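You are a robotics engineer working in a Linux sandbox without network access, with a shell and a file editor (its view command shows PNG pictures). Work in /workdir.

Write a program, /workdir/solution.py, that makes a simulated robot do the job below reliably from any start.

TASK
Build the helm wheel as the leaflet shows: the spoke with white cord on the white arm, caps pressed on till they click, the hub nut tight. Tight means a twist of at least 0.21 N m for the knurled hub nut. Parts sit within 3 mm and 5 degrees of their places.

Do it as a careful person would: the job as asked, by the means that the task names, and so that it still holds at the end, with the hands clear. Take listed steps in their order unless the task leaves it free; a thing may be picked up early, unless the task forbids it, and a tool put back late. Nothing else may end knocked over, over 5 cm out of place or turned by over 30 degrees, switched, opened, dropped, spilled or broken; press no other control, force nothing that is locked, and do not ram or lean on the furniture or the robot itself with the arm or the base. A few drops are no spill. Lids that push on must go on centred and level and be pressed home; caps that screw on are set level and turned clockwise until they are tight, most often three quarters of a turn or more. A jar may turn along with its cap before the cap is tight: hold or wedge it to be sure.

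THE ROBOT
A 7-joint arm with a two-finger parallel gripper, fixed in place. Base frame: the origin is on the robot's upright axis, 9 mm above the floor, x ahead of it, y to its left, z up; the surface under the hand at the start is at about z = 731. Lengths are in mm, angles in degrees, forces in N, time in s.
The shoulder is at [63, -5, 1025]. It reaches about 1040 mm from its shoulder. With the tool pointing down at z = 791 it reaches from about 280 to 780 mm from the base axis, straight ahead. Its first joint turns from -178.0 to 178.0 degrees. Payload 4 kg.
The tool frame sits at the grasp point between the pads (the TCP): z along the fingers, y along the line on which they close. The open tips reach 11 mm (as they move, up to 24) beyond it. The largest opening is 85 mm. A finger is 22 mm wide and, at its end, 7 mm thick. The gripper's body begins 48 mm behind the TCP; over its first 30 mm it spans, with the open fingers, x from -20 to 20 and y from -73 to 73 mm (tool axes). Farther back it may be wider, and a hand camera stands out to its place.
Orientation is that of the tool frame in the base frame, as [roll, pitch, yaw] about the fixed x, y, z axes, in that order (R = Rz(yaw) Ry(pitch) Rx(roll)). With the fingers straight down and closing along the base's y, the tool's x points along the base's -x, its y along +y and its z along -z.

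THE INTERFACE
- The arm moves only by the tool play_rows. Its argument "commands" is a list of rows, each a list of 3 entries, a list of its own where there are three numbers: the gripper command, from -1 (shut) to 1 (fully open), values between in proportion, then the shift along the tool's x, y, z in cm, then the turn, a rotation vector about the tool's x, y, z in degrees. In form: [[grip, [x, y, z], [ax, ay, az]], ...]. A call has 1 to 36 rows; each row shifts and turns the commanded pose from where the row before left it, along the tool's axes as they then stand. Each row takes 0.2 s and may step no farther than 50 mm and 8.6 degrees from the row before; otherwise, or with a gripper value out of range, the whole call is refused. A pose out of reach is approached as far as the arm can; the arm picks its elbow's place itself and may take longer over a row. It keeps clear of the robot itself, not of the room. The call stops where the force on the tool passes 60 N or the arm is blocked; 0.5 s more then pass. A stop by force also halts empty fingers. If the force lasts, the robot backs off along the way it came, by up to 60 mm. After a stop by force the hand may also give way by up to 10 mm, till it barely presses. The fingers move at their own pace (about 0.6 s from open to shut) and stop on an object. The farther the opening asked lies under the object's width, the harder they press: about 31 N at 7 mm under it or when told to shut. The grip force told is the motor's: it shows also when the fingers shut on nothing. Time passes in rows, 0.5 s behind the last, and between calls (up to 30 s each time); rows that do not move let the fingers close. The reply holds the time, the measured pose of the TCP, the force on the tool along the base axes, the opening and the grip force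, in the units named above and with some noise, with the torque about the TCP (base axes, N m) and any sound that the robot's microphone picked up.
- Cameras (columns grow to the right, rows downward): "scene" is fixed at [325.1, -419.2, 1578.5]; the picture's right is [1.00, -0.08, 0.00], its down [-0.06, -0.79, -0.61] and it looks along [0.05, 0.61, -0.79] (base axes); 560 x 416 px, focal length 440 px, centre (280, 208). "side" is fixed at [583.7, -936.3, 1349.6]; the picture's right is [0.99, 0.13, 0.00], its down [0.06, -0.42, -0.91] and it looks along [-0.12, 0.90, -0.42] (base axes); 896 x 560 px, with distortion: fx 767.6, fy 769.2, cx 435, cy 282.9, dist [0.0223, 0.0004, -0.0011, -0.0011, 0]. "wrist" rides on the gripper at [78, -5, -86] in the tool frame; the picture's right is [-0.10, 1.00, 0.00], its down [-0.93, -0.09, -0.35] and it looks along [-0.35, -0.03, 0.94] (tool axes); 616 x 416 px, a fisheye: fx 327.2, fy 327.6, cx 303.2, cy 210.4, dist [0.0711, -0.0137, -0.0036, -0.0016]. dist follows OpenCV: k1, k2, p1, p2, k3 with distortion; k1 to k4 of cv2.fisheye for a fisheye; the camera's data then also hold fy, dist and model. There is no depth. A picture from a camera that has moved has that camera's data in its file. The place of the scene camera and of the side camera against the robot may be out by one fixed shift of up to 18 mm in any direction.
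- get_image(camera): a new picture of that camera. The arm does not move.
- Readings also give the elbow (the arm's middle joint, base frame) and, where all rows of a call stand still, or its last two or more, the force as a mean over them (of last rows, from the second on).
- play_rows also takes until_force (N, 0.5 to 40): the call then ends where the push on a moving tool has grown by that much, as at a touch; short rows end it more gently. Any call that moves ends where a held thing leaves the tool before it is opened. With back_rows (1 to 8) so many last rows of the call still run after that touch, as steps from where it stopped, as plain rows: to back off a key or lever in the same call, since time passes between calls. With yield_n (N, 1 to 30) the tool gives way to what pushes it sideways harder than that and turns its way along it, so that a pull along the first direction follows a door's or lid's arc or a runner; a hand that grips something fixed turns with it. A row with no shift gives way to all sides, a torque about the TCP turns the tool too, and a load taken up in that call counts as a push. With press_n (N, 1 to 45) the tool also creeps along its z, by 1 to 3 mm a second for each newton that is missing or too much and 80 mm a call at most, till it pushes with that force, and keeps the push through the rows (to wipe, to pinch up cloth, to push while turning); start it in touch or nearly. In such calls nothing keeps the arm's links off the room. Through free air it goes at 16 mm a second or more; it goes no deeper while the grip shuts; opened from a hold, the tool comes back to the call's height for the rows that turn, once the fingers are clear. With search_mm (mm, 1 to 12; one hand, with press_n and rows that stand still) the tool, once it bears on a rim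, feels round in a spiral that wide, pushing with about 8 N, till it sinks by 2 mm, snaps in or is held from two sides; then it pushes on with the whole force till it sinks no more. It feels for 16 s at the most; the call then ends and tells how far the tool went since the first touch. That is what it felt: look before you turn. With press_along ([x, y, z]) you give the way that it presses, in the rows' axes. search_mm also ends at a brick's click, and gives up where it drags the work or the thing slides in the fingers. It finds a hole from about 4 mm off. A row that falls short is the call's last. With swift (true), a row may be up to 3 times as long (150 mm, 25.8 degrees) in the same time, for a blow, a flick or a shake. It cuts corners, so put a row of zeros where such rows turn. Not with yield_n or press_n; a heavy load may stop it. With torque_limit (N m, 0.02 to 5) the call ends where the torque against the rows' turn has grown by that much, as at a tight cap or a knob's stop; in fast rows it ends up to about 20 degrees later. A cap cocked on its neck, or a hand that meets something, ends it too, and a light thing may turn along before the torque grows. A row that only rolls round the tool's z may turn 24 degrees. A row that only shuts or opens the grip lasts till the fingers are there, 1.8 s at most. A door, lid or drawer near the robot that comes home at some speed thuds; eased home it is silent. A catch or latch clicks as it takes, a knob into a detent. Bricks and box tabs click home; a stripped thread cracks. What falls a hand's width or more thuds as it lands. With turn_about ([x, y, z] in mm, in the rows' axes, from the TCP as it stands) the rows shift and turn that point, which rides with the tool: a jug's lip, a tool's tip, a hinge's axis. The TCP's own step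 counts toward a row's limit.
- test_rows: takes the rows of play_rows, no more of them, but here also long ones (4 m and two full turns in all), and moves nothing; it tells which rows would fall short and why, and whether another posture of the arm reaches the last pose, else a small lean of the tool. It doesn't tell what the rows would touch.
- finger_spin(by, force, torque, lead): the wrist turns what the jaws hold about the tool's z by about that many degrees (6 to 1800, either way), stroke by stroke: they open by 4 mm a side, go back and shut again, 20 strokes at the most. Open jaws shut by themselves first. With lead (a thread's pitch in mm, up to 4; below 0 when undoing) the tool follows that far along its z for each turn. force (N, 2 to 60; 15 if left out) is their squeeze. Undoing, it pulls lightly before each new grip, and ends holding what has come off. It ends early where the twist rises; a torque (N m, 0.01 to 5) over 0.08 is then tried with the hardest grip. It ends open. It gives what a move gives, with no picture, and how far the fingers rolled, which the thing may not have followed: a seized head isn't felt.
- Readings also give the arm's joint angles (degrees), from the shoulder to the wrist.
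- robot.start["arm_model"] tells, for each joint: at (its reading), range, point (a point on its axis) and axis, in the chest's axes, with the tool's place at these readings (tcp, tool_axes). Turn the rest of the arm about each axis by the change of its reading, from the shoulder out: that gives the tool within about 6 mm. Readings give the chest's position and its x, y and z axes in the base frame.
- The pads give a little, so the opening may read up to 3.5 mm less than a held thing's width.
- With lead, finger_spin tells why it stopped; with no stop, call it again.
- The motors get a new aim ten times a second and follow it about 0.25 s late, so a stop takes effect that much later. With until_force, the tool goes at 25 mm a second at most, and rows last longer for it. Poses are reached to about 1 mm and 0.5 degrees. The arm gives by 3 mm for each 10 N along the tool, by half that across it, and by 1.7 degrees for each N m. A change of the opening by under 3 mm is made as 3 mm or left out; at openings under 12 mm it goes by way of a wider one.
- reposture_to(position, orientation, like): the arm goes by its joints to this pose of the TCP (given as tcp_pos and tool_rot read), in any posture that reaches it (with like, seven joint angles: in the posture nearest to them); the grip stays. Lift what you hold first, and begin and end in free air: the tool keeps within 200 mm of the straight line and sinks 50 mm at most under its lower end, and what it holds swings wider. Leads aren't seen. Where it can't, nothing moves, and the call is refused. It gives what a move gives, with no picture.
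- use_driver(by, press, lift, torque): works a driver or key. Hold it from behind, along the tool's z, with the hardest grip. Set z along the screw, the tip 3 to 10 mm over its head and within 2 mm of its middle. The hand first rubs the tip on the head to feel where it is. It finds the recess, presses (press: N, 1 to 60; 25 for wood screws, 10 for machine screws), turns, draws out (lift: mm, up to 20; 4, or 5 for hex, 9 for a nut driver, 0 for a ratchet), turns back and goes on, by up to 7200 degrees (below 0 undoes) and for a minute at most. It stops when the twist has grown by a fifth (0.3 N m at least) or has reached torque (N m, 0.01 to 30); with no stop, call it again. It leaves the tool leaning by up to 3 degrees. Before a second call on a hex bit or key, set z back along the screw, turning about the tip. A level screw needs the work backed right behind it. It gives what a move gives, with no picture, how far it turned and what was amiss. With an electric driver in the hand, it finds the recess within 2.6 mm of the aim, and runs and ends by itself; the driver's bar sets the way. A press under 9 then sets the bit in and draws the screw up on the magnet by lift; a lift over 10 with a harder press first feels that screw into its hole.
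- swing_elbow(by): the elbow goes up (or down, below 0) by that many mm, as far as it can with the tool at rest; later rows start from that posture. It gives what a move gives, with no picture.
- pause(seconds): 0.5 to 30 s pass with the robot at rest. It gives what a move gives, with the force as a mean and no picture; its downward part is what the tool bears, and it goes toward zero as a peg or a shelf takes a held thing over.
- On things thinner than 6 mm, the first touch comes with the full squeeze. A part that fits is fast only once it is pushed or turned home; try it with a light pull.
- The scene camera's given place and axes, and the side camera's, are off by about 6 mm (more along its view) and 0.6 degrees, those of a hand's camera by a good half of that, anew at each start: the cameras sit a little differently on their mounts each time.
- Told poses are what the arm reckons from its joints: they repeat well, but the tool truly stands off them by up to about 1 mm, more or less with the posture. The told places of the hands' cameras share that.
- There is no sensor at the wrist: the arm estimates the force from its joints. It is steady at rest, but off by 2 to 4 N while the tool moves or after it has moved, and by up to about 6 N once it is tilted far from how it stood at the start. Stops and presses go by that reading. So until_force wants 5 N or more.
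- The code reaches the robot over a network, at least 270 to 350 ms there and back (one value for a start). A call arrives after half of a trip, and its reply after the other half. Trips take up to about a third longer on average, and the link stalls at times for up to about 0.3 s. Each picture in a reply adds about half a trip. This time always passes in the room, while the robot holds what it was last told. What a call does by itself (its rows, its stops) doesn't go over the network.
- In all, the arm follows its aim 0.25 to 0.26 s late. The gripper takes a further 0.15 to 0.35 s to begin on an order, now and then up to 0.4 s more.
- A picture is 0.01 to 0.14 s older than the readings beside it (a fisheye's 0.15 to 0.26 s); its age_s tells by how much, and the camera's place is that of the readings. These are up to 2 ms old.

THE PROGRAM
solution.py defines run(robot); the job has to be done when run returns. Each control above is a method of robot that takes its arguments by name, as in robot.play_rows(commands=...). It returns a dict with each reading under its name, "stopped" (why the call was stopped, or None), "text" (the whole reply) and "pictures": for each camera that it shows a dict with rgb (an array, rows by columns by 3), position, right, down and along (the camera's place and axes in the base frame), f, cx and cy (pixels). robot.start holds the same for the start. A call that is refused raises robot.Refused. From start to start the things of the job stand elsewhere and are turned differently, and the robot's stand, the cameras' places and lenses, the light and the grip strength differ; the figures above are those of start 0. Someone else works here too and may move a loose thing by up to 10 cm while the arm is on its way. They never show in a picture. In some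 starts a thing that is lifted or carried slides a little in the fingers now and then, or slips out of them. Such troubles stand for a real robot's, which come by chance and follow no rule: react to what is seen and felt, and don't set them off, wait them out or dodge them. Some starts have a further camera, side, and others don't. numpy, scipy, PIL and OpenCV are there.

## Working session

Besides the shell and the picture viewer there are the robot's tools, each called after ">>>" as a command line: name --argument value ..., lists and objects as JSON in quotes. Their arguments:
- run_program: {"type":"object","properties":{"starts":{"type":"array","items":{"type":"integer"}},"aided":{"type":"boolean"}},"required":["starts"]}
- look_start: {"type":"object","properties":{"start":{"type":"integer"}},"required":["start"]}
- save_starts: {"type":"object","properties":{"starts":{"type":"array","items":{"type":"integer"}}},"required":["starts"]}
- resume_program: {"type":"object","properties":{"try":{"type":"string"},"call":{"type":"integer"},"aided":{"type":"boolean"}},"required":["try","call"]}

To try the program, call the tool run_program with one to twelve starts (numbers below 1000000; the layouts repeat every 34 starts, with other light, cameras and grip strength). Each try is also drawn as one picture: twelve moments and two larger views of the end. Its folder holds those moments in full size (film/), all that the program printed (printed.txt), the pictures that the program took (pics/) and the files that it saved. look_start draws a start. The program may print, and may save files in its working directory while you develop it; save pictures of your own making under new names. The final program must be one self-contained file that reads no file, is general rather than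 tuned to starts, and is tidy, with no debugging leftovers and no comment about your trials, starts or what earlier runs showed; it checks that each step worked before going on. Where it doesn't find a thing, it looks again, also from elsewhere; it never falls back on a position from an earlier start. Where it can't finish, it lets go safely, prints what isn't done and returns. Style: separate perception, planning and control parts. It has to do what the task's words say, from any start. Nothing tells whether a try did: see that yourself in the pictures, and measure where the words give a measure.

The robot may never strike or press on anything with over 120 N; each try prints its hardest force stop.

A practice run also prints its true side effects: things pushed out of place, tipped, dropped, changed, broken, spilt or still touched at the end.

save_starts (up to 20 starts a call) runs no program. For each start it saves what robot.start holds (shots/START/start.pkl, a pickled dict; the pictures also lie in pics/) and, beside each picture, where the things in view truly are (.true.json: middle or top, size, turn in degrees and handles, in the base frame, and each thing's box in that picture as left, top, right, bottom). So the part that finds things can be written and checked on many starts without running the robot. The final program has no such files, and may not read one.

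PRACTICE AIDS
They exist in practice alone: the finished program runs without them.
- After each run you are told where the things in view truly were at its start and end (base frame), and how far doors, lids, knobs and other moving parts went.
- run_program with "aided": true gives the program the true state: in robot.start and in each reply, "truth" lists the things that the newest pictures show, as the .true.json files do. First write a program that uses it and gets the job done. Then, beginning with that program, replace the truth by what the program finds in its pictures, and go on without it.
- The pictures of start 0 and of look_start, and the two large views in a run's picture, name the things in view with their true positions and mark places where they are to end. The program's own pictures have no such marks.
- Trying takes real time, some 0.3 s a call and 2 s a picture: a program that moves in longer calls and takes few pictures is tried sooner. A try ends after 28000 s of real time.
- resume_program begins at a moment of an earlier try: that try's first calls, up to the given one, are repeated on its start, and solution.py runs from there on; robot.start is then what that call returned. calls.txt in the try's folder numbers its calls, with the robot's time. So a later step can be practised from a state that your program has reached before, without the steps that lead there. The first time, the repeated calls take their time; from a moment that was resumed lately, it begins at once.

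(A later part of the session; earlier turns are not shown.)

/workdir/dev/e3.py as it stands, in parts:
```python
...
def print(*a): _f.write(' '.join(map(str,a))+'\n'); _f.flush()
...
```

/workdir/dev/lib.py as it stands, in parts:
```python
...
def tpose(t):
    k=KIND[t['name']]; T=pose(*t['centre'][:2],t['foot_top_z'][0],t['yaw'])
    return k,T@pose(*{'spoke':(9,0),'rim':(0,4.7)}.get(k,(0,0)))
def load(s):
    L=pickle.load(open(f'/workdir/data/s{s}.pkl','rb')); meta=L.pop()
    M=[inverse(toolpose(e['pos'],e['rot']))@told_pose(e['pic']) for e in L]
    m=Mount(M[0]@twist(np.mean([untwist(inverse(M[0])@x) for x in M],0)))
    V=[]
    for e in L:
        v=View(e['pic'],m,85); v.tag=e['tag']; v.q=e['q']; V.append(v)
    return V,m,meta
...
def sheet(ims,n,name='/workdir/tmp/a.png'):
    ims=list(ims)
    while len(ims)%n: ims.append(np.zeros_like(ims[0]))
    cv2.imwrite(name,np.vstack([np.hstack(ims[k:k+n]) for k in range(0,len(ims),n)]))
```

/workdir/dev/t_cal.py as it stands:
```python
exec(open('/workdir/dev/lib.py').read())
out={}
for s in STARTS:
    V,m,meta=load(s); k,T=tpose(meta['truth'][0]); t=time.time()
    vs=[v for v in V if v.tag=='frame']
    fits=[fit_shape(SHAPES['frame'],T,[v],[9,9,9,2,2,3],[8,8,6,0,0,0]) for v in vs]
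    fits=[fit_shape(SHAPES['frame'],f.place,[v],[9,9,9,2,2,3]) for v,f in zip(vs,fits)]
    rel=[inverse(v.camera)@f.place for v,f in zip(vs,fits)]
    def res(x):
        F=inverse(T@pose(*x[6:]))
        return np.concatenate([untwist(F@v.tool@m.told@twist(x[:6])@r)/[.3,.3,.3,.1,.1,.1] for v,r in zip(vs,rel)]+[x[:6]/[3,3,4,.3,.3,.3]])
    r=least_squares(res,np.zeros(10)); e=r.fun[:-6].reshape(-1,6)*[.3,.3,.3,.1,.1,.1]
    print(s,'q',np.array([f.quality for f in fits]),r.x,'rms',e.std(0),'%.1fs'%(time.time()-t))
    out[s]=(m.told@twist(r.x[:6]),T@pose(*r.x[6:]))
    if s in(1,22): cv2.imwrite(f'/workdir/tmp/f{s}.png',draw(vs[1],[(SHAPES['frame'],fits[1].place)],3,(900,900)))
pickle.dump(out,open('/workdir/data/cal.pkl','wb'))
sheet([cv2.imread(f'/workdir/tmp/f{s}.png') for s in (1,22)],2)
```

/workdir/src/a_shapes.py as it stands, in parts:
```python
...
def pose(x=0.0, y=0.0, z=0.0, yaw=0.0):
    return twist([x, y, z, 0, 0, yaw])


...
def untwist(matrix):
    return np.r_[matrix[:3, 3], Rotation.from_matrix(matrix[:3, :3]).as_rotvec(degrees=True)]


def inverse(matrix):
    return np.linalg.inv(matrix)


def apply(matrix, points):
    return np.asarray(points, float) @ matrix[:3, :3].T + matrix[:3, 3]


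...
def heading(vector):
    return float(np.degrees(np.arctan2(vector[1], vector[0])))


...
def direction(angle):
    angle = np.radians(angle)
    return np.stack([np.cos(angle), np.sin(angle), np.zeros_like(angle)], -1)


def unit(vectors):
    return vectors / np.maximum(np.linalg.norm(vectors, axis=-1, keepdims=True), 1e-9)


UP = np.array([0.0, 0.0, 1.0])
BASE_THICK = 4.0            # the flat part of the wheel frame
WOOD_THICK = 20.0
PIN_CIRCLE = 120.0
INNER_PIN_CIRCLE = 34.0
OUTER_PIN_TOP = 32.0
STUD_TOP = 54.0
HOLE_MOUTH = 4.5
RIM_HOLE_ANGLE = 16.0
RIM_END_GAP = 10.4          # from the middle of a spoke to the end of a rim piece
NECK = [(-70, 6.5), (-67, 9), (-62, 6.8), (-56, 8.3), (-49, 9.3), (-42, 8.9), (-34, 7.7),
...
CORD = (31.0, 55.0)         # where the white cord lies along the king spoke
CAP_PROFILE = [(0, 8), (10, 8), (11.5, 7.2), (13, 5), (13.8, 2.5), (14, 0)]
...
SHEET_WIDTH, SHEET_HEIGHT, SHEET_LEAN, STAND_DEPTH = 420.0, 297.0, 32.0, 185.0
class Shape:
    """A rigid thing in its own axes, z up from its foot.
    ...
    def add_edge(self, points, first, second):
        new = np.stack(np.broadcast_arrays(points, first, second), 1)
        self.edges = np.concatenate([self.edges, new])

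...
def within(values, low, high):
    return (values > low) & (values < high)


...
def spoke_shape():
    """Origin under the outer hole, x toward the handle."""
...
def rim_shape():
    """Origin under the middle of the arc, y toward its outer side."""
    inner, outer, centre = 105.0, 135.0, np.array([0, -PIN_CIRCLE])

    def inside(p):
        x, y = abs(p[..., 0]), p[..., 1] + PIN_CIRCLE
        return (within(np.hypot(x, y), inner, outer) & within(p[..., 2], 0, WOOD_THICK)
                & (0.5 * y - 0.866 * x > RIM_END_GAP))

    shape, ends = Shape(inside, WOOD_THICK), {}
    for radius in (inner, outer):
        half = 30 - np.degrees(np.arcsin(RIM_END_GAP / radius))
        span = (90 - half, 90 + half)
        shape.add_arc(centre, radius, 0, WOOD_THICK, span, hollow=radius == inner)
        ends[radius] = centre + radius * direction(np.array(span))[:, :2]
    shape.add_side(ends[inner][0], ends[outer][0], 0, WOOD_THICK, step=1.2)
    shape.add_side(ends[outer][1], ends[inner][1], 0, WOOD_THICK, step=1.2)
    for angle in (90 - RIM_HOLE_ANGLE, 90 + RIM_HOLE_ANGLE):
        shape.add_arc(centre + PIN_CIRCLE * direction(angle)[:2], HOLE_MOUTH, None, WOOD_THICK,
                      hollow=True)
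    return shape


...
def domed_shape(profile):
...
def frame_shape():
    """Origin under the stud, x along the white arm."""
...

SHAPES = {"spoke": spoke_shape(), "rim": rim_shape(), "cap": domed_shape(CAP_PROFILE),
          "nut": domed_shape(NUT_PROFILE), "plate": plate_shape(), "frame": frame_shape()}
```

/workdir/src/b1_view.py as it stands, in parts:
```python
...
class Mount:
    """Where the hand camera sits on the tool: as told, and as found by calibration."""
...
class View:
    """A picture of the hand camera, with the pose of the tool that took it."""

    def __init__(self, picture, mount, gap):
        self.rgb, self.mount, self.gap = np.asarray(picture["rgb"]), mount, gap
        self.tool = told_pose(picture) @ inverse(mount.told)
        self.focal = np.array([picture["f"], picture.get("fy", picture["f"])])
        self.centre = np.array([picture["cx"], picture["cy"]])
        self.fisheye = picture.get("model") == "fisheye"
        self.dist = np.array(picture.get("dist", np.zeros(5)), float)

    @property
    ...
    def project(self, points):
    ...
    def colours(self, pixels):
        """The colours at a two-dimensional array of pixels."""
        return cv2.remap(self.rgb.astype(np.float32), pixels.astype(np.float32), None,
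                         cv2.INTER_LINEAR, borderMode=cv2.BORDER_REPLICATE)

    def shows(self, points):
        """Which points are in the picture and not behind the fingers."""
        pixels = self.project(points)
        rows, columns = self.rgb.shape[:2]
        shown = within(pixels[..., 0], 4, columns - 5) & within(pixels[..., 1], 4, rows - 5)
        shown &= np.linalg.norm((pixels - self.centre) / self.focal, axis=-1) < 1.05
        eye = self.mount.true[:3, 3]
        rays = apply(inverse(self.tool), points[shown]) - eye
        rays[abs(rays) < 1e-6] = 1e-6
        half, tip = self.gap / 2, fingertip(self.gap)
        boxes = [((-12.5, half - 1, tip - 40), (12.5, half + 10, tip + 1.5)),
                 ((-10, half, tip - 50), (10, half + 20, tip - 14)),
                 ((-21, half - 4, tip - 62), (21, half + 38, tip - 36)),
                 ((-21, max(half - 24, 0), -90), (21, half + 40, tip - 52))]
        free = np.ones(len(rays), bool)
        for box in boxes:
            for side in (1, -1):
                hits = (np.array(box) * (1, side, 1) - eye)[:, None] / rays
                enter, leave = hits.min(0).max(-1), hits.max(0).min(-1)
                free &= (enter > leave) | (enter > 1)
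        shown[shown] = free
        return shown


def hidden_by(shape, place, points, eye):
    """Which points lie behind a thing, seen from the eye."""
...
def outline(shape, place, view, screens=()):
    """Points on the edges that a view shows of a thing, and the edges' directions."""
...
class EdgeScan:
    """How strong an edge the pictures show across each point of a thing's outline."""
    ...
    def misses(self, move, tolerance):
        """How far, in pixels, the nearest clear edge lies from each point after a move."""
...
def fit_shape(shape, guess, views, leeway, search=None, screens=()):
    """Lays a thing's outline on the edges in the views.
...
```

View /workdir/tmp/a.png

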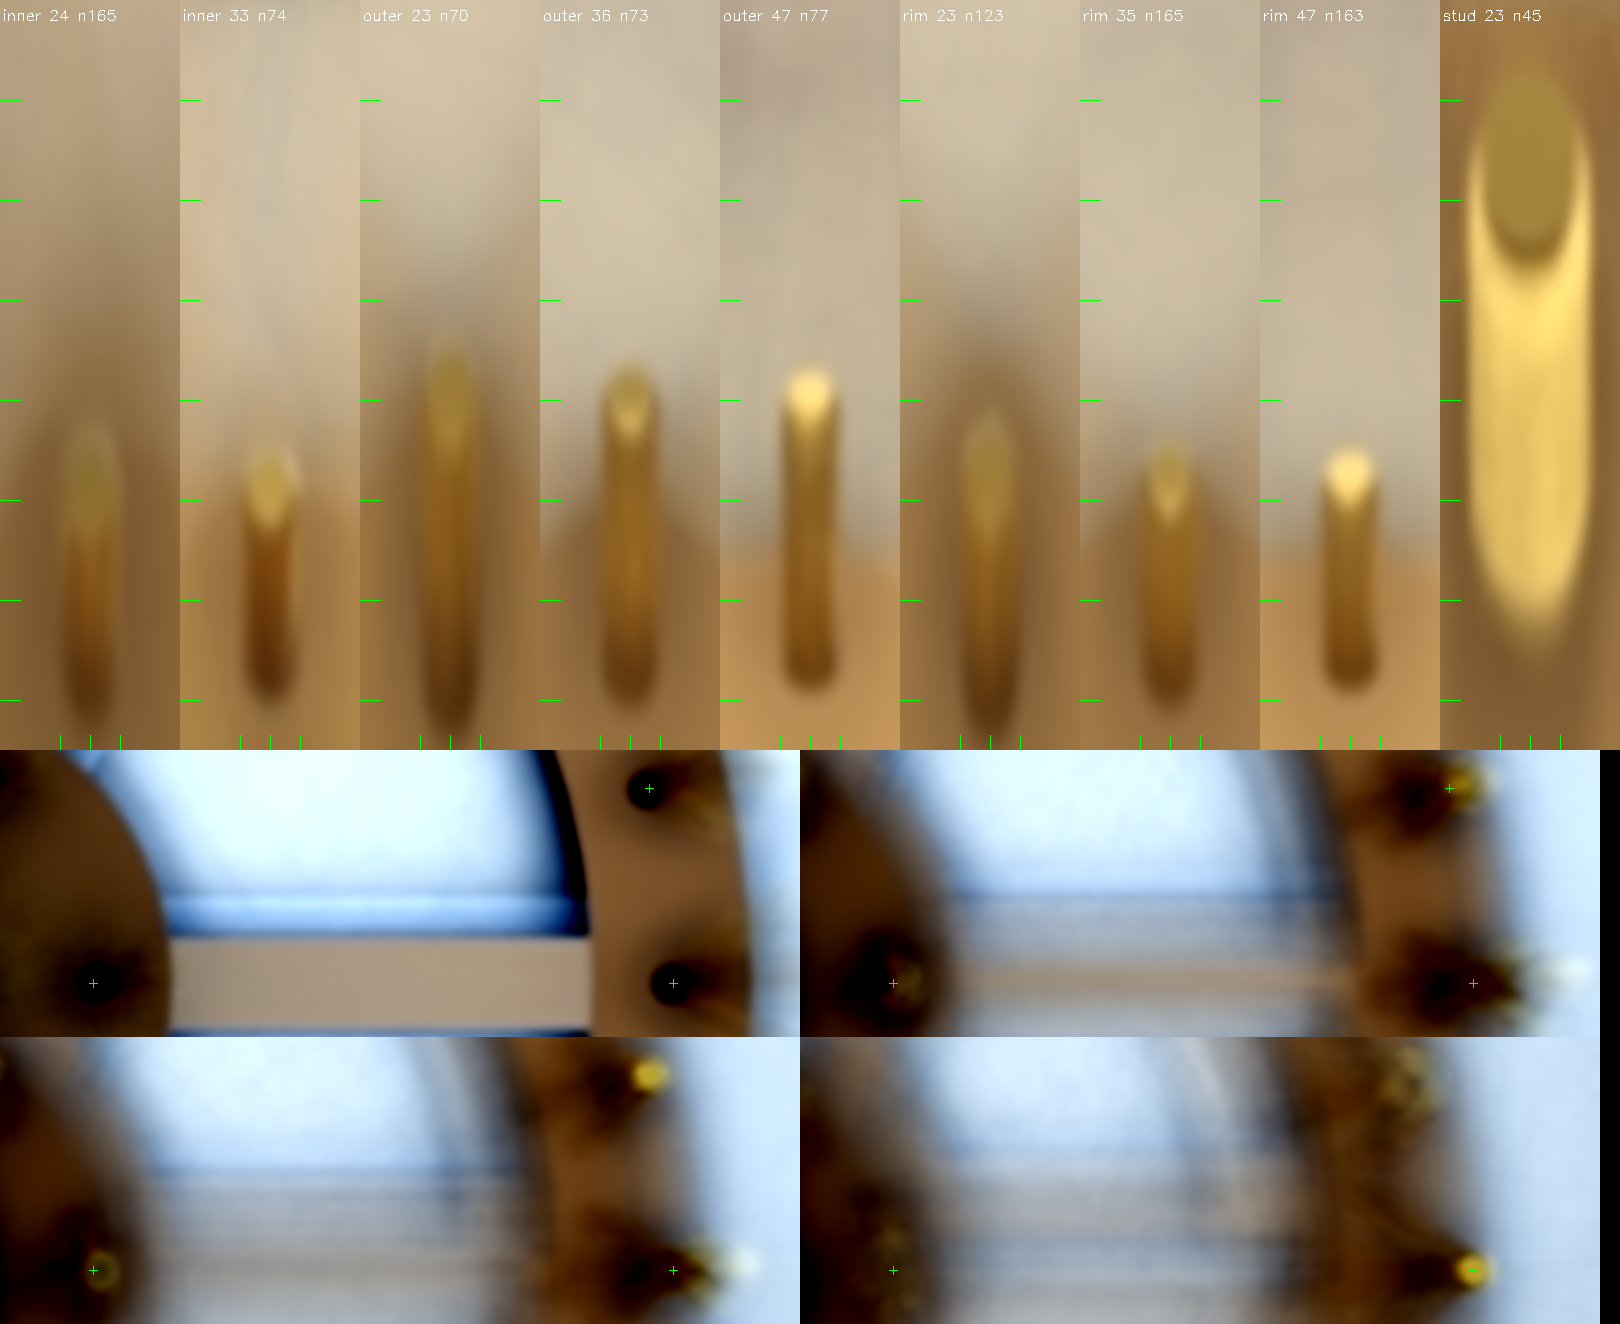

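```bash
cd /workdir; sed -i 's/^PIN_CIRCLE = 120.0/PIN_CIRCLE = 121.0/; s/^INNER_PIN_CIRCLE = 34.0/INNER_PIN_CIRCLE = 35.0/; s/^OUTER_PIN_TOP = 32.0/OUTER_PIN_TOP = 30.0/; s/inner, outer, centre = 105.0, 135.0/inner, outer, centre = 106.0, 136.0/' src/a_shapes.py
cat > dev/t_parts.py <<'E'
exec(open('/workdir/dev/lib.py').read())
cal=pickle.load(open('data/cal.pkl','rb'))
GOOD=[0,1,3,4,8,9,12,13,14,21,22,31]; obs={k:[] for k in SHAPES}
for s in GOOD:
    V,m,meta=load(s); m.true,T=cal[s]
    for v in V:
        if v.tag in('survey',): continue
        for t in meta['truth'][1:]:
            k,P=tpose(t); P[2,3]=T[2,3]; d=v.eye-P[:3,3]
            if np.linalg.norm(d)>260 or np.hypot(*d[:2])>1.3*d[2] or not v.shows(apply(P,[[0,0,10],[-30,0,10],[30,0,10],[0,20,10],[0,-20,10]])).all(): continue
            w=k in('spoke','rim')
            f=fit_shape(SHAPES[k],P,[v],[3,3,.05,0,0,2*w],[3,3,0,0,0,1.4*w])
            if f.quality>.4: obs[k].append((v,f))
for k in obs:
    if obs[k]: print(k,len(obs[k]),np.percentile([f.quality for v,f in obs[k]],[0,25,50,100]))
def fin(acc,x0,y1,res,step=10):
    im=np.clip(np.nanmean(acc,0)*1.6,0,255).astype(np.uint8)[...,::-1].copy()
    for x in np.arange(-200,200,step):
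        for y in np.arange(-100,100,step): cv2.circle(im,(round((x-x0)/res),round((y1-y)/res)),1,(0,0,255) if x==0 or y==0 else (0,255,0),-1)
    return im
rows=[]
for k,z,x0,x1,y0,y1 in [('spoke',20,-104,86,-14,14),('spoke',10,-104,86,-14,14),('rim',20,-95,95,-30,20)]:
    X,Y=np.meshgrid(np.arange(x0,x1,.125),np.arange(y1,y0,-.125)); acc=[]
    for v,f in obs[k]:
        P=np.stack([X,Y,X*0+z],-1)
        if z==10:
            e=apply(inverse(f.place),v.eye)-[0,0,10]; t=unit(np.array([0,e[2],-e[1]])); P=np.stack([X,Y*t[1],10+Y*t[2]],-1)
        acc.append(v.colours(v.project(apply(f.place,P))))
    rows.append(fin(acc,x0,y1,.125))
row=[]
for k,w in (('cap',12),('plate',50)):
  for lo,hi in ((20,36),(40,55)):
    acc=[];an=[]
    for v,f in obs[k]:
        p=f.place[:3,3]; d=v.eye-p-[0,0,8]; ang=np.degrees(np.arctan2(np.hypot(*d[:2]),d[2]))
        if not lo<ang<hi: continue
        t=unit(np.cross(UP,d)); u=np.cross(unit(d),t); X,Z=np.meshgrid(np.arange(-w,w,w/190),np.arange(w*1.3,-w*.9,-w/190))
        acc.append(v.colours(v.project(p+X[...,None]*t+Z[...,None]*u))); an.append(ang); last=(v,f,p,t,u)
        if k=='plate': break
    if not acc: acc=[row[-1]*0.]
    im=fin(acc,-w,w*1.3,w/190,500)
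    a=np.radians(np.mean(an)); print(k,np.mean(an),len(an))
    if k=='cap':
      for h,r in CAP_PROFILE: cv2.ellipse(im,(190,round((w*1.3-h*np.sin(a))*190/w)),(round(r*190/w*(1+h*np.cos(a)/180)),round(r*np.cos(a)*190/w)),0,-90,90,(0,255,0))
    elif an:
      v,f,p,t,u=last; Q=apply(f.place,outline(SHAPES[k],f.place,v)[0]); n=np.cross(t,u); Q=v.eye+(Q-v.eye)*((p-v.eye)@n/((Q-v.eye)@n))[:,None]-p
      for q in Q: cv2.circle(im,(round((q@t+w)*190/w),round((w*1.3-q@u)*190/w)),1,(0,255,0),-1)
    row.append(im[:418,:380])
rows.append(np.hstack(row))
cv2.imwrite('tmp/a.png',np.vstack(rows))
E
python3 dev/t_parts.py
```

```text
spoke 30 [0.76 0.83 0.85 0.95]
rim 32 [0.48 0.67 0.72 0.89]
cap 21 [0.54 0.77 0.84 0.97]
plate 4 [0.82 0.83 0.83 0.85]
cap 29.37910357849069 15
cap 45.2817303628822 3
plate 27.484677250845635 1
plate nan 0
numpy/_core/fromnumeric.py:3860: RuntimeWarning: Mean of empty slice.
  return _methods._mean(a, axis=axis, dtype=dtype,
numpy/_core/_methods.py:144: RuntimeWarning: invalid value encountered in scalar divide
  ret = ret.dtype.type(ret / rcount)
```

View /workdir/tmp/a.png

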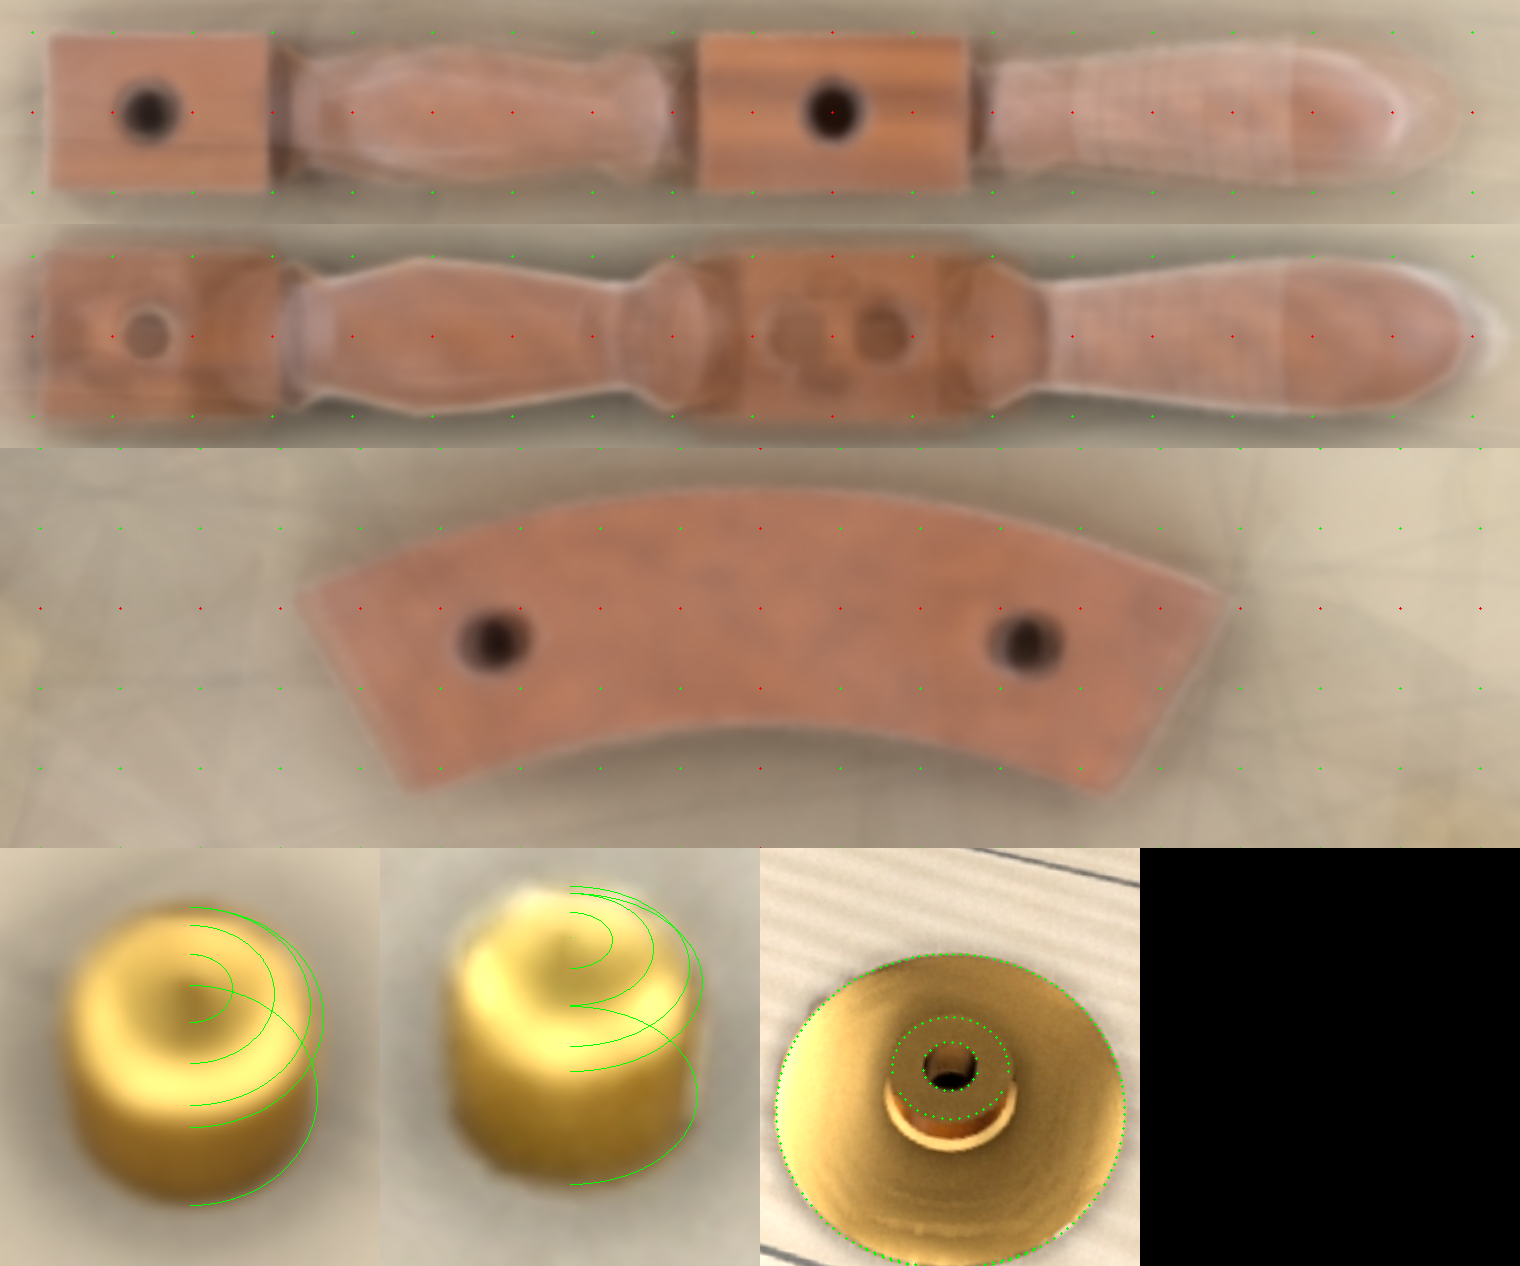

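```bash
cd /workdir; python3 - <<'E'
s=open('src/a_shapes.py').read()
a=s.index('NECK = '); b=s.index('CORD = ')
s=s[:a]+'''NECK = [(-70, 6.5), (-67, 8.8), (-63, 6.7), (-51.5, 9.7), (-42, 8.9), (-34, 7.6), (-26, 6.6),
        (-20, 9), (-17, 6.5)]
HANDLE = [(17, 6.5), (20, 9), (26, 6.6), (36, 7.4), (48, 8.8), (59, 9.7), (66, 9.4), (72, 8.2),
          (76, 6.2), (79, 3.2), (80, 0)]
'''+s[b:]
open('src/a_shapes.py','w').write(s)
E
cat > dev/t_parts2.py <<'E'
exec(open('/workdir/dev/t_parts.py').read().split('def fin')[0])
def q(k,sh):
    w=k in('spoke','rim'); r=[]
    for v,f in obs[k]:
        g=fit_shape(sh,f.place,[v],[3,3,.05,0,0,2*w]); m=EdgeScan(sh,g.place,[v],(),9).misses(np.zeros(6),1); r.append(np.mean(np.exp(-m**2)))
    return round(np.mean(r),3)
for RIM_END_GAP in (10.4,10.8,11.2,11.6,12): print('gap',RIM_END_GAP,q('rim',rim_shape()))
RIM_END_GAP=11.2
for HOLE_MOUTH in (3.4,3.7,4,4.3,4.6): print('mouth',HOLE_MOUTH,q('rim',rim_shape()),q('spoke',spoke_shape()))
for r in (7.6,7.8,8):
  for pr in ([(0,r),(10,r),(11.5,7.2),(13,5),(13.8,2.5),(14,0)],[(0,r),(11,r),(13,5.6),(14,0)],[(0,r),(9,r),(12.6,5.6),(14,0)],[(0,r),(10,r),(12.5,6.4),(14,3),(14.1,0)]): print(pr,q('cap',domed_shape(pr)))
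E
python3 dev/t_parts2.py
cat > dev/t_map.py <<'E'
exec(open('/workdir/dev/lib.py').read())
cal=pickle.load(open('data/cal.pkl','rb')); ims=[]
for s in (1,3,21,22):
    V,m,meta=load(s); m.true,T=cal[s]; G=pose(*T[:3,3],heading(T[:2,3]-[60,0])-12-90)
    X,Y=np.meshgrid(np.arange(-560,680,2.),np.arange(400,-260,-2.)); P=apply(G,np.stack([X,Y,X*0+12],-1))
    acc=0;W=1e-9
    for v in V[:11]:
        c=np.log(v.colours(v.project(P))+8); w=v.shows(P)*np.exp(-(np.linalg.norm(P[...,:2]-v.eye[:2],axis=-1)/130)**2)
        acc=acc+c*w[...,None]; W=W+w
    c=acc/W[...,None]; f=np.stack([c[...,0]-c[...,1],c[...,1]-c[...,2],c.mean(-1)],-1); f-=np.median(f[W>.5],0)
    ims+=[np.clip(np.exp(c)[...,::-1]-8,0,255).astype(np.uint8)]+[cv2.cvtColor(np.clip(100+f[...,k]*400,0,255).astype(np.uint8),8) for k in (0,1)]
sheet(ims,3)
E
python3 dev/t_map.py
```

```text
spoke 30 [0.77 0.83 0.86 0.95]
rim 32 [0.48 0.67 0.72 0.89]
cap 21 [0.54 0.77 0.84 0.97]
plate 4 [0.82 0.83 0.83 0.85]
gap 10.4 0.545
gap 10.8 0.558
gap 11.2 0.574
gap 11.6 0.591
gap 12 0.589
mouth 3.4 0.588 0.645
mouth 3.7 0.584 0.645
mouth 4 0.577 0.648
mouth 4.3 0.576 0.653
mouth 4.6 0.572 0.651
[(0, 7.6), (10, 7.6), (11.5, 7.2), (13, 5), (13.8, 2.5), (14, 0)] 0.81
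[(0, 7.6), (11, 7.6), (13, 5.6), (14, 0)] 0.779
[(0, 7.6), (9, 7.6), (12.6, 5.6), (14, 0)] 0.781
[(0, 7.6), (10, 7.6), (12.5, 6.4), (14, 3), (14.1, 0)] 0.805
[(0, 7.8), (10, 7.8), (11.5, 7.2), (13, 5), (13.8, 2.5), (14, 0)] 0.745
[(0, 7.8), (11, 7.8), (13, 5.6), (14, 0)] 0.698
[(0, 7.8), (9, 7.8), (12.6, 5.6), (14, 0)] 0.794
[(0, 7.8), (10, 7.8), (12.5, 6.4), (14, 3), (14.1, 0)] 0.752
[(0, 8), (10, 8), (11.5, 7.2), (13, 5), (13.8, 2.5), (14, 0)] 0.618
[(0, 8), (11, 8), (13, 5.6), (14, 0)] 0.575
[(0, 8), (9, 8), (12.6, 5.6), (14, 0)] 0.72
[(0, 8), (10, 8), (12.5, 6.4), (14, 3), (14.1, 0)] 0.645
```

View /workdir/tmp/a.png

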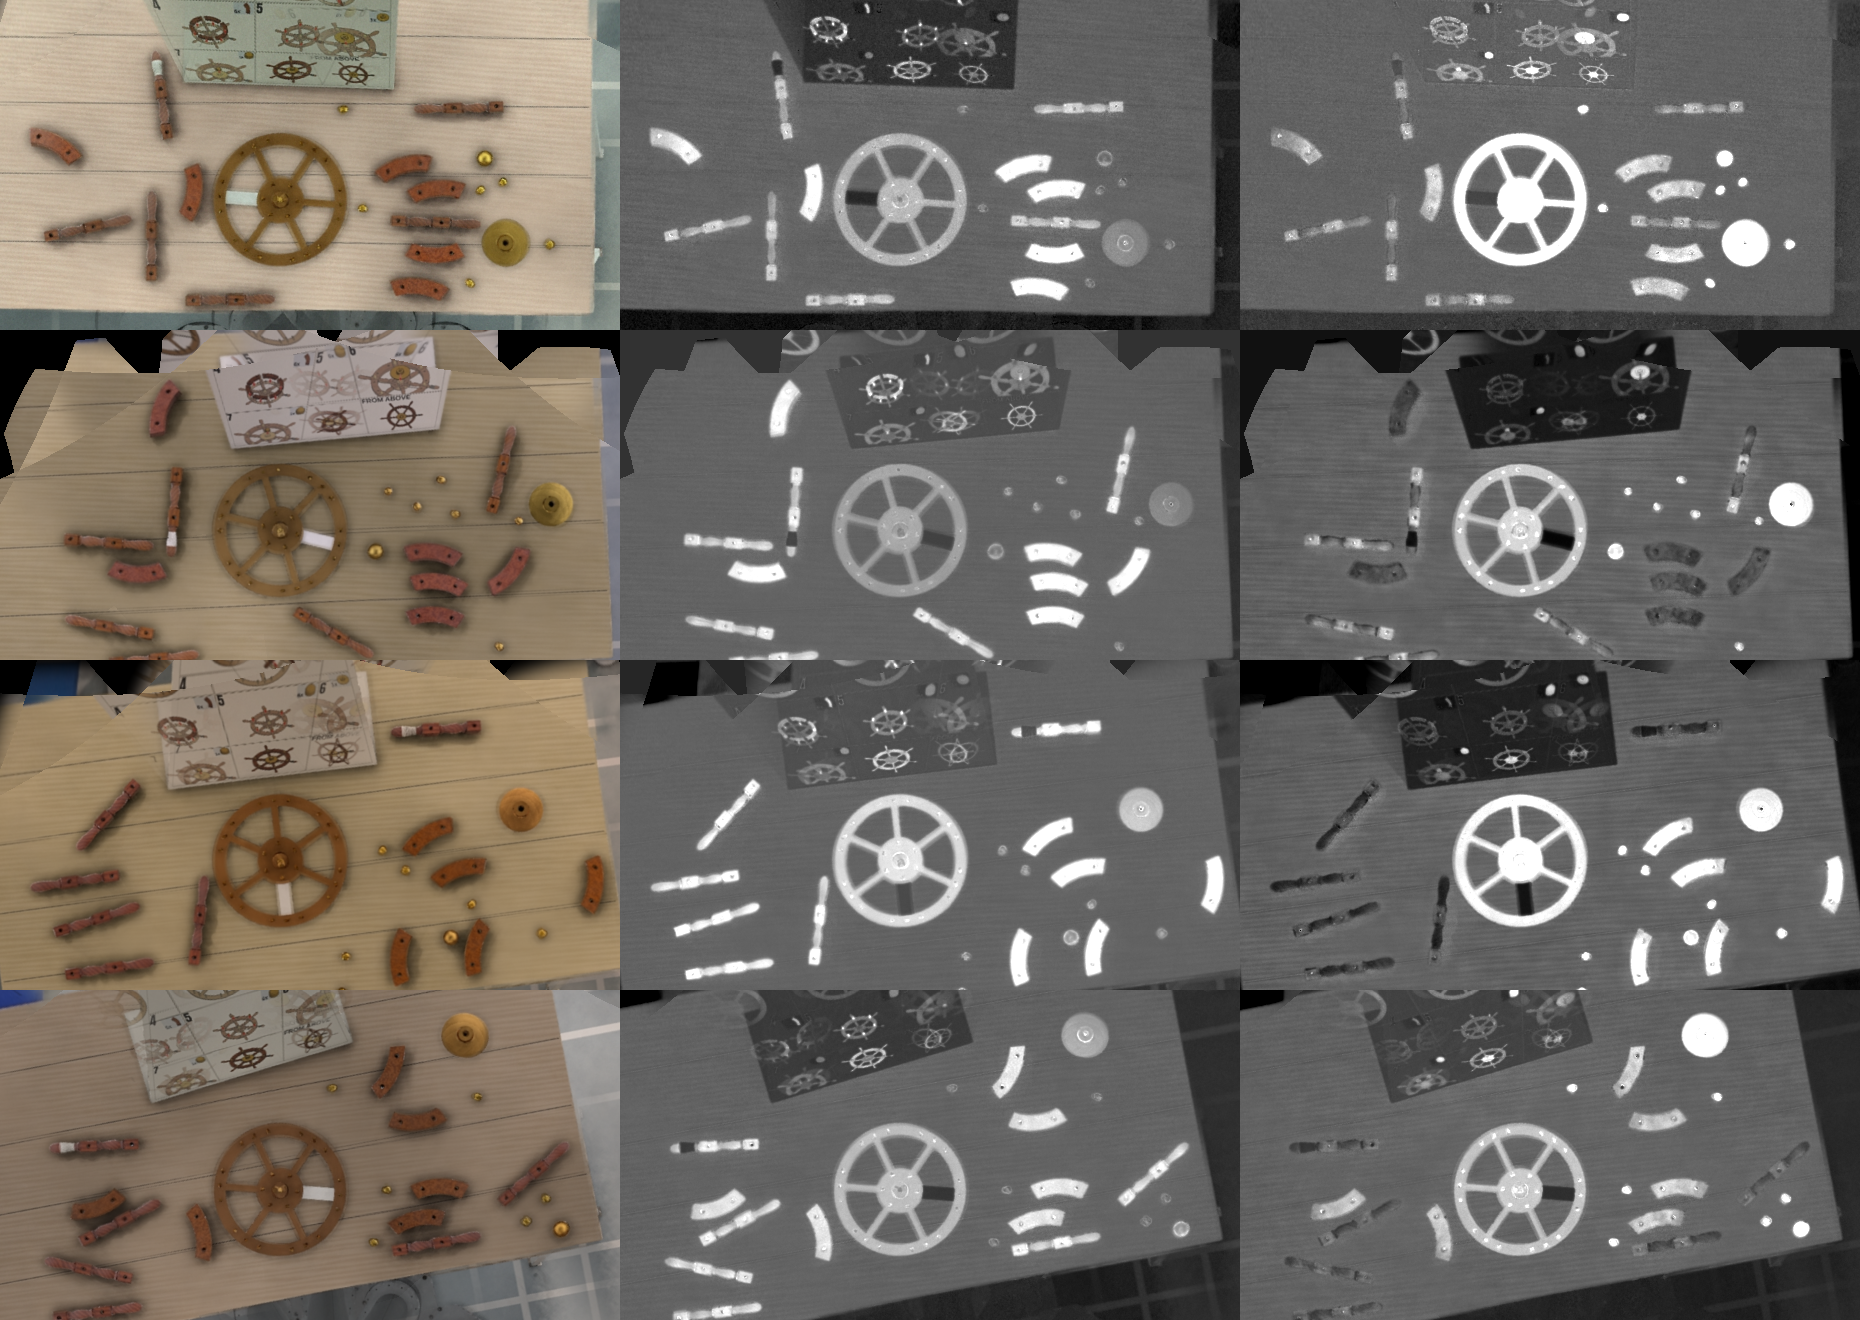

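```bash
cd /workdir; python3 - <<'E'
s=open('src/a_shapes.py').read()
s=s.replace('RIM_END_GAP = 10.4 ','RIM_END_GAP = 11.8 ').replace('HOLE_MOUTH = 4.5','HOLE_MOUTH = 4.3')
s=s.replace('[(0, 8), (10, 8), (11.5, 7.2), (13, 5), (13.8, 2.5), (14, 0)]','[(0, 7.7), (9.7, 7.7), (11.4, 7), (13, 5), (13.8, 2.5), (14, 0)]')
s=s.replace('''SHAPES = {''','''def leaflet_shape():
    """Origin in the middle of the sheet's lower edge; the sheet leans toward y."""
    rise = np.array([0, np.sin(np.radians(SHEET_LEAN)), np.cos(np.radians(SHEET_LEAN))])
    across, half = np.array([1.0, 0, 0]), SHEET_WIDTH / 2
    face = np.cross(across, rise)

    def inside(p):
        return ((abs(p[..., 0]) < half) & (p @ face < 0) & (p[..., 1] < STAND_DEPTH)
                & within(p[..., 2], 0, SHEET_HEIGHT * rise[2]))

    shape = Shape(inside, SHEET_HEIGHT * rise[2])
    level = np.outer(np.arange(3 - half, half, 6), across)
    sloping = np.outer(np.arange(3, SHEET_HEIGHT, 6), rise)
    for points, out in ((level, -rise), (level + SHEET_HEIGHT * rise, rise),
                        (sloping - half * across, -across), (sloping + half * across, across)):
        shape.add_edge(points, face, out)
    return shape


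SHAPES = {''').replace('"frame": frame_shape()}','"frame": frame_shape(),\n          "leaflet": leaflet_shape()}')
open('src/a_shapes.py','w').write(s)
s=open('src/b1_view.py').read()
s=s.replace('''    """A picture of the hand camera, with the pose of the tool that took it."""

    def __init__(self, picture, mount, gap):''','''    """A picture; for the hand camera with its mount and the opening of the fingers."""

    def __init__(self, picture, mount=Mount(np.eye(4)), gap=None):''')
s=s.replace('''        eye = self.mount.true[:3, 3]
''','''        if self.gap is None:
            return shown
        eye = self.mount.true[:3, 3]
''')
open('src/b1_view.py','w').write(s)
E
cat > src/b2_survey.py <<'E'


CELL = 2.0      # mm for each cell of a map


@dataclass(eq=False)
class Part:
    kind: str
    place: np.ndarray
    score: float = 1.0
    cord: float = 0.0       # how much paler than wood a spoke's handle is


def tints(colours):
    """Redness and yellowness, which light and shade leave alone."""
    return -np.diff(np.log(colours + 8), axis=-1)


class TableMap:
    """The tints of a square of the table from above, each cell from the views most over it."""

    def __init__(self, views, middle, half, height, leaflet=None):
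        self.corner = np.asarray(middle[:2]) - half
        x, y = np.meshgrid(*(start + np.arange(0, 2 * half, CELL) for start in self.corner))
        self.points = np.stack([x, y, np.full_like(x, height)], -1)
        total, weights = np.zeros(x.shape + (2,)), np.zeros(x.shape)
        for view in views:
            shown = view.shows(self.points)
            if leaflet is not None:
                coarse = self.points[::3, ::3]
                behind = hidden_by(SHAPES["leaflet"], leaflet, coarse.reshape(-1, 3), view.eye)
                behind = ndimage.binary_dilation(behind.reshape(coarse.shape[:2]))
                shown &= ~behind.repeat(3, 0).repeat(3, 1)[:len(x), :len(x)]
            slant = np.hypot(x - view.eye[0], y - view.eye[1]) / (view.eye[2] - height)
            weight = shown * (np.exp(-(slant / 0.32) ** 2) + 1e-12)
            total += weight[..., None] * tints(view.colours(view.project(self.points)))
            weights += weight
        self.seen = weights > 0
        self.tint = (total / np.maximum(weights, 1e-30)[..., None]).astype(np.float32)

    def cell(self, points):
        index = np.rint((np.asarray(points)[..., :2] - self.corner) / CELL).astype(int)
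        index = np.clip(index, 0, len(self.seen) - 1)
        return index[..., 1], index[..., 0]

    def against(self, table_tint):
        """How much redder and yellower than the table each cell is."""
        return np.moveaxis((self.tint - table_tint) * self.seen[..., None], -1, 0)

    def bare(self, table_tint):
        """The cells that show the bare table."""
        smooth = [cv2.GaussianBlur(layer, None, 1.0) for layer in self.against(table_tint)]
        return self.seen & (np.hypot(*smooth) < 0.06)


def stencil(inner, border, reach, yaw):
    """A filter that gives the mean within a footprint less the mean round it."""
    x, y = np.meshgrid(*[np.arange(-reach, reach + 1, CELL)] * 2)
    points = apply(pose(yaw=-yaw), np.stack([x, y, np.zeros_like(x)], -1))
    inner, border = inner(points), border(points)
    return (inner / inner.sum() - border / border.sum()).astype(np.float32)


def part_stencil(kind, yaw):
    height = WOOD_THICK / 2 if kind in ("spoke", "rim") else 1.0

    def solid(points):
        return SHAPES[kind].inside(points + height * UP)

    def inner(points):
        return solid(points) & ~((kind == "spoke") & within(points[..., 0], CORD[0] - 3, CORD[1] + 3))

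    def border(points):
        return within(ndimage.distance_transform_edt(~solid(points)) * CELL, 3, 10)

    return stencil(inner, border, {"spoke": 110, "rim": 72, "plate": 58}.get(kind, 28), yaw)


def best_response(layer, stencils):
    """For each cell the best answer of the stencils, and the yaw of the one that gave it."""
    best, turn = np.full(layer.shape, -1.0, np.float32), np.zeros(layer.shape)
    for yaw, kernel in stencils:
        score = cv2.filter2D(layer.astype(np.float32), -1, kernel, borderType=cv2.BORDER_CONSTANT)
        turn[score > best] = yaw
        best = np.maximum(best, score)
    return best, turn


def spot_frame(views, middle, half, table):
    """The wheel frame's rough pose, how sure that is, and the table's tint between its arms."""
    chart = TableMap(views, middle, half, table + BASE_THICK)
    if not chart.seen.any():
        return pose(), 0.0, np.zeros(2)
    warmth = chart.tint.sum(-1)
    warmth[~chart.seen] = np.median(warmth[chart.seen])
    reach = 146
    radius = np.hypot(*np.meshgrid(*[np.arange(-reach, reach + 1, CELL)] * 2))
    pattern = np.select([radius < 46, radius < 109, radius < 133], [1, 0.12, 1], 0)
    padded = np.pad(warmth, len(radius) // 2, mode="edge")
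    score = cv2.matchTemplate(padded, pattern.astype(np.float32), cv2.TM_CCOEFF_NORMED)
    score *= cv2.blur(chart.seen.astype(np.float32), radius.shape) > 0.7
    best = np.unravel_index(score.argmax(), score.shape)
    centre, angles = chart.points[best], np.arange(360.0)
    rings = chart.cell(centre + np.arange(60, 100, CELL)[:, None, None] * direction(angles))
    table_tint = np.median(chart.tint[rings], (0, 1))
    around = ndimage.gaussian_filter1d(warmth[rings].mean(0), 3, mode="wrap")
    white = sum(np.roll(around, turn) for turn in range(60, 360, 60)) - around
    return pose(*centre[:2], table, angles[white.argmax()]), float(score[best]), table_tint


def spot_leaflet(views, chart, table, table_tint):
    """The leaflet, by the straight edge where its paper meets the table."""
    red, yellow = chart.against(table_tint)
    paper = chart.seen & ~chart.bare(table_tint) & (np.minimum(red, yellow) < 0)
    layer = 0.5 * (paper.astype(float) - chart.bare(table_tint))
    half = SHEET_WIDTH / 2

    def inner(p):
        return (abs(p[..., 0]) < half) & within(p[..., 1], 5, 60)

    def border(p):
        beside = within(abs(p[..., 0]) - half - 0.5 * np.maximum(p[..., 1], 0), 5, 70)
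        return ((abs(p[..., 0]) < half) & within(p[..., 1], -30, 0)) | (beside & within(p[..., 1], 0, 70))

    score, turn = best_response(layer, ((yaw, stencil(inner, border, 330, yaw)) for yaw in range(0, 360, 3)))
    best = np.unravel_index(score.argmax(), score.shape)
    guess = pose(*chart.points[best][:2], table, turn[best])
    views = nearest_views(views, guess, 6)
    for search in ((25, 12, 0, 0, 0, 3), (5, 5, 0, 0, 0, 1)):
        fit = fit_shape(SHAPES["leaflet"], guess, views, (10, 10, 0, 0, 0, 3), search)
        guess = fit.place
    return fit


def nearest_views(views, place, count):
    point = place[:3, 3]
    showing = [view for view in views if view.shows(point[None])[0]]
    return sorted(showing, key=lambda view: np.linalg.norm(view.eye[:2] - point[:2]))[:count]


def spoke_marks(place, views):
    """How dark a spoke's two holes are, and how much paler than its wood its handle is."""
    def mean_colour(view, xs, ys, z):
        points = apply(place, [[(x, y, z) for x in xs for y in ys]])
        return view.colours(view.project(points)).mean((0, 1)) if view.shows(points).all() else None

    holes, cords = [], []
    for view in views:
        for x in (0, INNER_PIN_CIRCLE - PIN_CIRCLE):
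            hole = mean_colour(view, (x - 1.5, x + 1.5), (-1.5, 1.5), WOOD_THICK - 1)
            block = mean_colour(view, (x - 7, x + 7), (-5, 0, 5), WOOD_THICK)
            if hole is not None and block is not None:
                holes.append(np.log((block[0] + 8) / (hole[0] + 8)))
        handle = mean_colour(view, np.linspace(CORD[0] + 4, CORD[1] - 4, 9), (-2, 0, 2), 15)
        neck = mean_colour(view, np.linspace(-55, -35, 9), (-2, 0, 2), 15)
        if handle is not None and neck is not None:
            cords.append(np.log((handle[1:].sum() + 16) / (neck[1:].sum() + 16)))
    return float(np.mean(holes or [0])), float(np.median(cords or [0]))


def settle_on_table(kind, guess, views, search=4.0):
    """Fits a part that lies on the table."""
    turn = 3.0 if kind in ("spoke", "rim") else 0.0
    return fit_shape(SHAPES[kind], guess, views, (5, 5, 0, 0, 0, turn), (search, search, 0, 0, 0, turn))


def spot_parts(views, chart, table, table_tint, frame, kinds=("plate", "rim", "spoke", "nut", "cap")):
    """The loose parts on a map, the larger kinds first; each hides what it covers."""
    red, yellow = chart.against(table_tint)
    on_table = cv2.blur(chart.bare(table_tint).astype(np.float32), (65, 65)) > 0.2
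    free = np.linalg.norm(chart.points[..., :2] - frame[:2, 3], axis=-1) > 137
    parts = []
    for kind in kinds:
        wooden = kind in ("spoke", "rim")
        layer = (red - 0.04) / 0.14 if wooden else (yellow - 0.4 * np.maximum(red, 0) - 0.03) / 0.14
        yaws = range(0, 360, 4) if wooden else [0]
        score, turn = best_response(np.clip(layer, 0, 1) * free,
                                    ((yaw, part_stencil(kind, yaw)) for yaw in yaws))
        score *= free & on_table
        while score.max() > 0.5:
            best = np.unravel_index(score.argmax(), score.shape)
            part = Part(kind, pose(*chart.points[best][:2], table, turn[best]), float(score[best]))
            near = nearest_views(views, part.place, 3)
            fit = settle_on_table(kind, part.place, near, 5)
            if kind == "spoke":
                turned = settle_on_table(kind, part.place @ pose(-18, yaw=180), near, 7)
                fit = max(fit, turned, key=lambda f: f.quality + spoke_marks(f.place, near)[0])
                part.cord = spoke_marks(fit.place, near)[1]
            local = apply(inverse(part.place), chart.points)
            local[..., 2] = WOOD_THICK / 2 if wooden else 1.0
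            covered = ndimage.binary_dilation(SHAPES[kind].inside(local), iterations=3)
            covered[best] = True
            free &= ~covered
            score[covered] = 0
            part.place, part.score = fit.place, part.score * fit.quality
            parts.append(part)
    return parts
E
cat > dev/t_survey.py <<'E'
exec(open('/workdir/dev/lib.py').read())
cal=pickle.load(open('data/cal.pkl','rb')); out={}
for s in [int(a) for a in sys.argv[1:]] or [0,1,3,4,8,9,12,13,14,21,22,31]:
    V,m,meta=load(s); m.true,T=cal[s]; V=V[:11]; t=time.time()
    F,sc,tt=spot_frame(V,T[:3,3]+[40,-30,0],250,735); t1=time.time()
    chart=TableMap(V,T[:3,3],560,T[2,3]+3); L=spot_leaflet(V,chart,T[2,3],tt); t2=time.time()
    chart=TableMap(V,T[:3,3],780,T[2,3]+11,L.place); parts=spot_parts(V,chart,T[2,3],tt,T); t3=time.time()
    print(s,'frame %.2f'%sc,untwist(inverse(T)@F)[[0,1,5]],tt,'leaflet %.2f'%L.quality,untwist(L.place)[[0,1,5]],'t %.0f %.0f %.0f'%(t1-t,t2-t1,t3-t2))
    print('   ',' '.join('%s%d'%(p.kind[0],p.score*100)+('(%d)'%(p.cord*100) if p.kind=='spoke' else '') for p in parts))
    E=[]
    for tr in meta['truth'][1:]:
        k,P=tpose(tr); c=[p for p in parts if p.kind==k]
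        e=min((untwist(inverse(P)@p.place) for p in c),key=lambda e:np.hypot(*e[:2]),default=np.ones(6)*99); E.append((np.hypot(*e[:2]),abs(e[5])*(k in('spoke','rim'))))
    print('    worst',np.max(E,0)); out[s]=(L.place,[(p.kind,p.place) for p in parts])
pickle.dump(out,open('data/parts.pkl','wb'))
E
python3 dev/t_survey.py
```

```text
0 frame 0.86 [-1.3   1.52  0.37] [0.08 0.12] leaflet 0.78 [543.07 446.06 -46.66] t 1 6 12
    p94 r82 r77 r81 r81 r74 r81 r30 r27 r31 r26 r28 r30 r29 r22 r30 r26 r25 n94 c90 c96 c95 c85 c89 c87
    worst [140.01  99.  ]
1 frame 0.83 [-0.    0.   -0.03] [0.09 0.13] leaflet 0.78 [489.13 570.1  -45.89] t 1 5 12
    p90 r77 r69 r76 r71 r76 r74 r33 r28 r28 r27 r28 r30 r31 r27 s67(3) n91 n17 c90 c90 c90 c83 c84
    worst [651.02  92.28]
3 frame 0.83 [-0.    0.   -0.38] [0.12 0.21] leaflet 0.80 [640.99 449.3  -47.42] t 1 5 12
    p92 r83 r76 r70 r78 r76 r72 r27 r23 r25 r37 r31 r28 r26 r28 r27 r25 r26 n89 c93 c88 c89 c92 c92 c90
    worst [140.01  99.  ]
4 frame 0.86 [-0.    0.    0.39] [0.08 0.15] leaflet 0.79 [598.27 451.51 -49.84] t 1 5 12
    p94 r81 r87 r71 r77 r82 r83 r28 r35 r27 r34 r27 r24 r29 r25 r30 r29 r24 n92 c90 c92 c94 c95 c91 c89
    worst [140.01  99.  ]
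8 frame 0.87 [0.   0.   0.11] [0.03 0.02] leaflet 0.60 [623.51 487.61 -46.52] t 1 5 12
    p89 r86 r80 r80 r76 r76 r80 r34 r35 r33 r32 r36 r30 r29 r31 r35 r32 r28 n86 c79 c85 c82 c80 c90 c86
    worst [140.01  99.  ]
9 frame 0.85 [ 0.   -0.    0.13] [-0.01  0.17] leaflet 0.67 [667.78 -17.6  -93.09] t 1 5 13
    p92 r78 r74 r75 r76 r75 r70 r27 r30 r29 r28 r25 r27 r36 r31 r26 r29 r25 n87 c94 c90 c87 c88 c92 c93 c37
    worst [140.01  99.  ]
12 frame 0.86 [0.02 2.   0.29] [0.04 0.15] leaflet 0.54 [661.99 -18.3  -90.58] t 1 6 13
    p95 r86 r87 r86 r90 r82 r82 r30 r29 r25 r28 r24 r27 r28 r27 r33 r28 r28 n92 c95 c93 c91 c94 c96 c91
    worst [140.01  99.  ]
13 frame 0.87 [-1.71  1.03  0.03] [0.09 0.11] leaflet 0.87 [409.41 623.64 -35.24] t 1 6 13
    p95 r82 r84 r80 r82 r72 r76 r27 r33 r33 r26 r32 r31 r32 r26 r31 r30 r34 n93 c95 c83 c86 c80 c92 c84
    worst [140.01  99.  ]
14 frame 0.87 [ 0.   -0.   -0.26] [0.06 0.12] leaflet 0.85 [505.81 627.8  -40.91] t 1 5 12
    p90 r90 r88 r89 r87 r76 r73 r28 r27 r28 r31 r26 r27 r26 r23 r24 r27 r25 n97 c96 c94 c87 c95 c94 c94
    worst [140.01  99.  ]
21 frame 0.87 [-0.    0.   -0.33] [0.15 0.29] leaflet 0.84 [506.15 599.65 -40.07] t 1 5 12
    p91 r83 r72 r73 r75 r72 r73 r26 r25 r28 r31 r28 r25 r25 r30 r26 r29 r31 n94 c89 c92 c86 c92 c88 c87
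    worst [140.01  99.  ]
22 frame 0.87 [-0.    0.    0.63] [0.14 0.16] leaflet 0.85 [764.33 103.95 -77.12] t 1 5 12
    p91 r92 r86 r82 r86 r84 r82 r31 r30 r30 r29 r29 r28 r29 r28 r29 r30 r28 r25 n90 n16 n16 c89 c89 c90 c82
    worst [246.79  99.  ]
31 frame 0.88 [0.   0.   0.37] [0.01 0.09] leaflet 0.77 [753.96  30.14 -90.49] t 1 6 11
    p95 r88 r73 r86 r74 r77 r69 r27 r29 r30 r30 r25 r30 r26 r28 r24 r28 r26 n91 n21 c91 c90 c80 c83 c81
    worst [140.01  99.  ]
```

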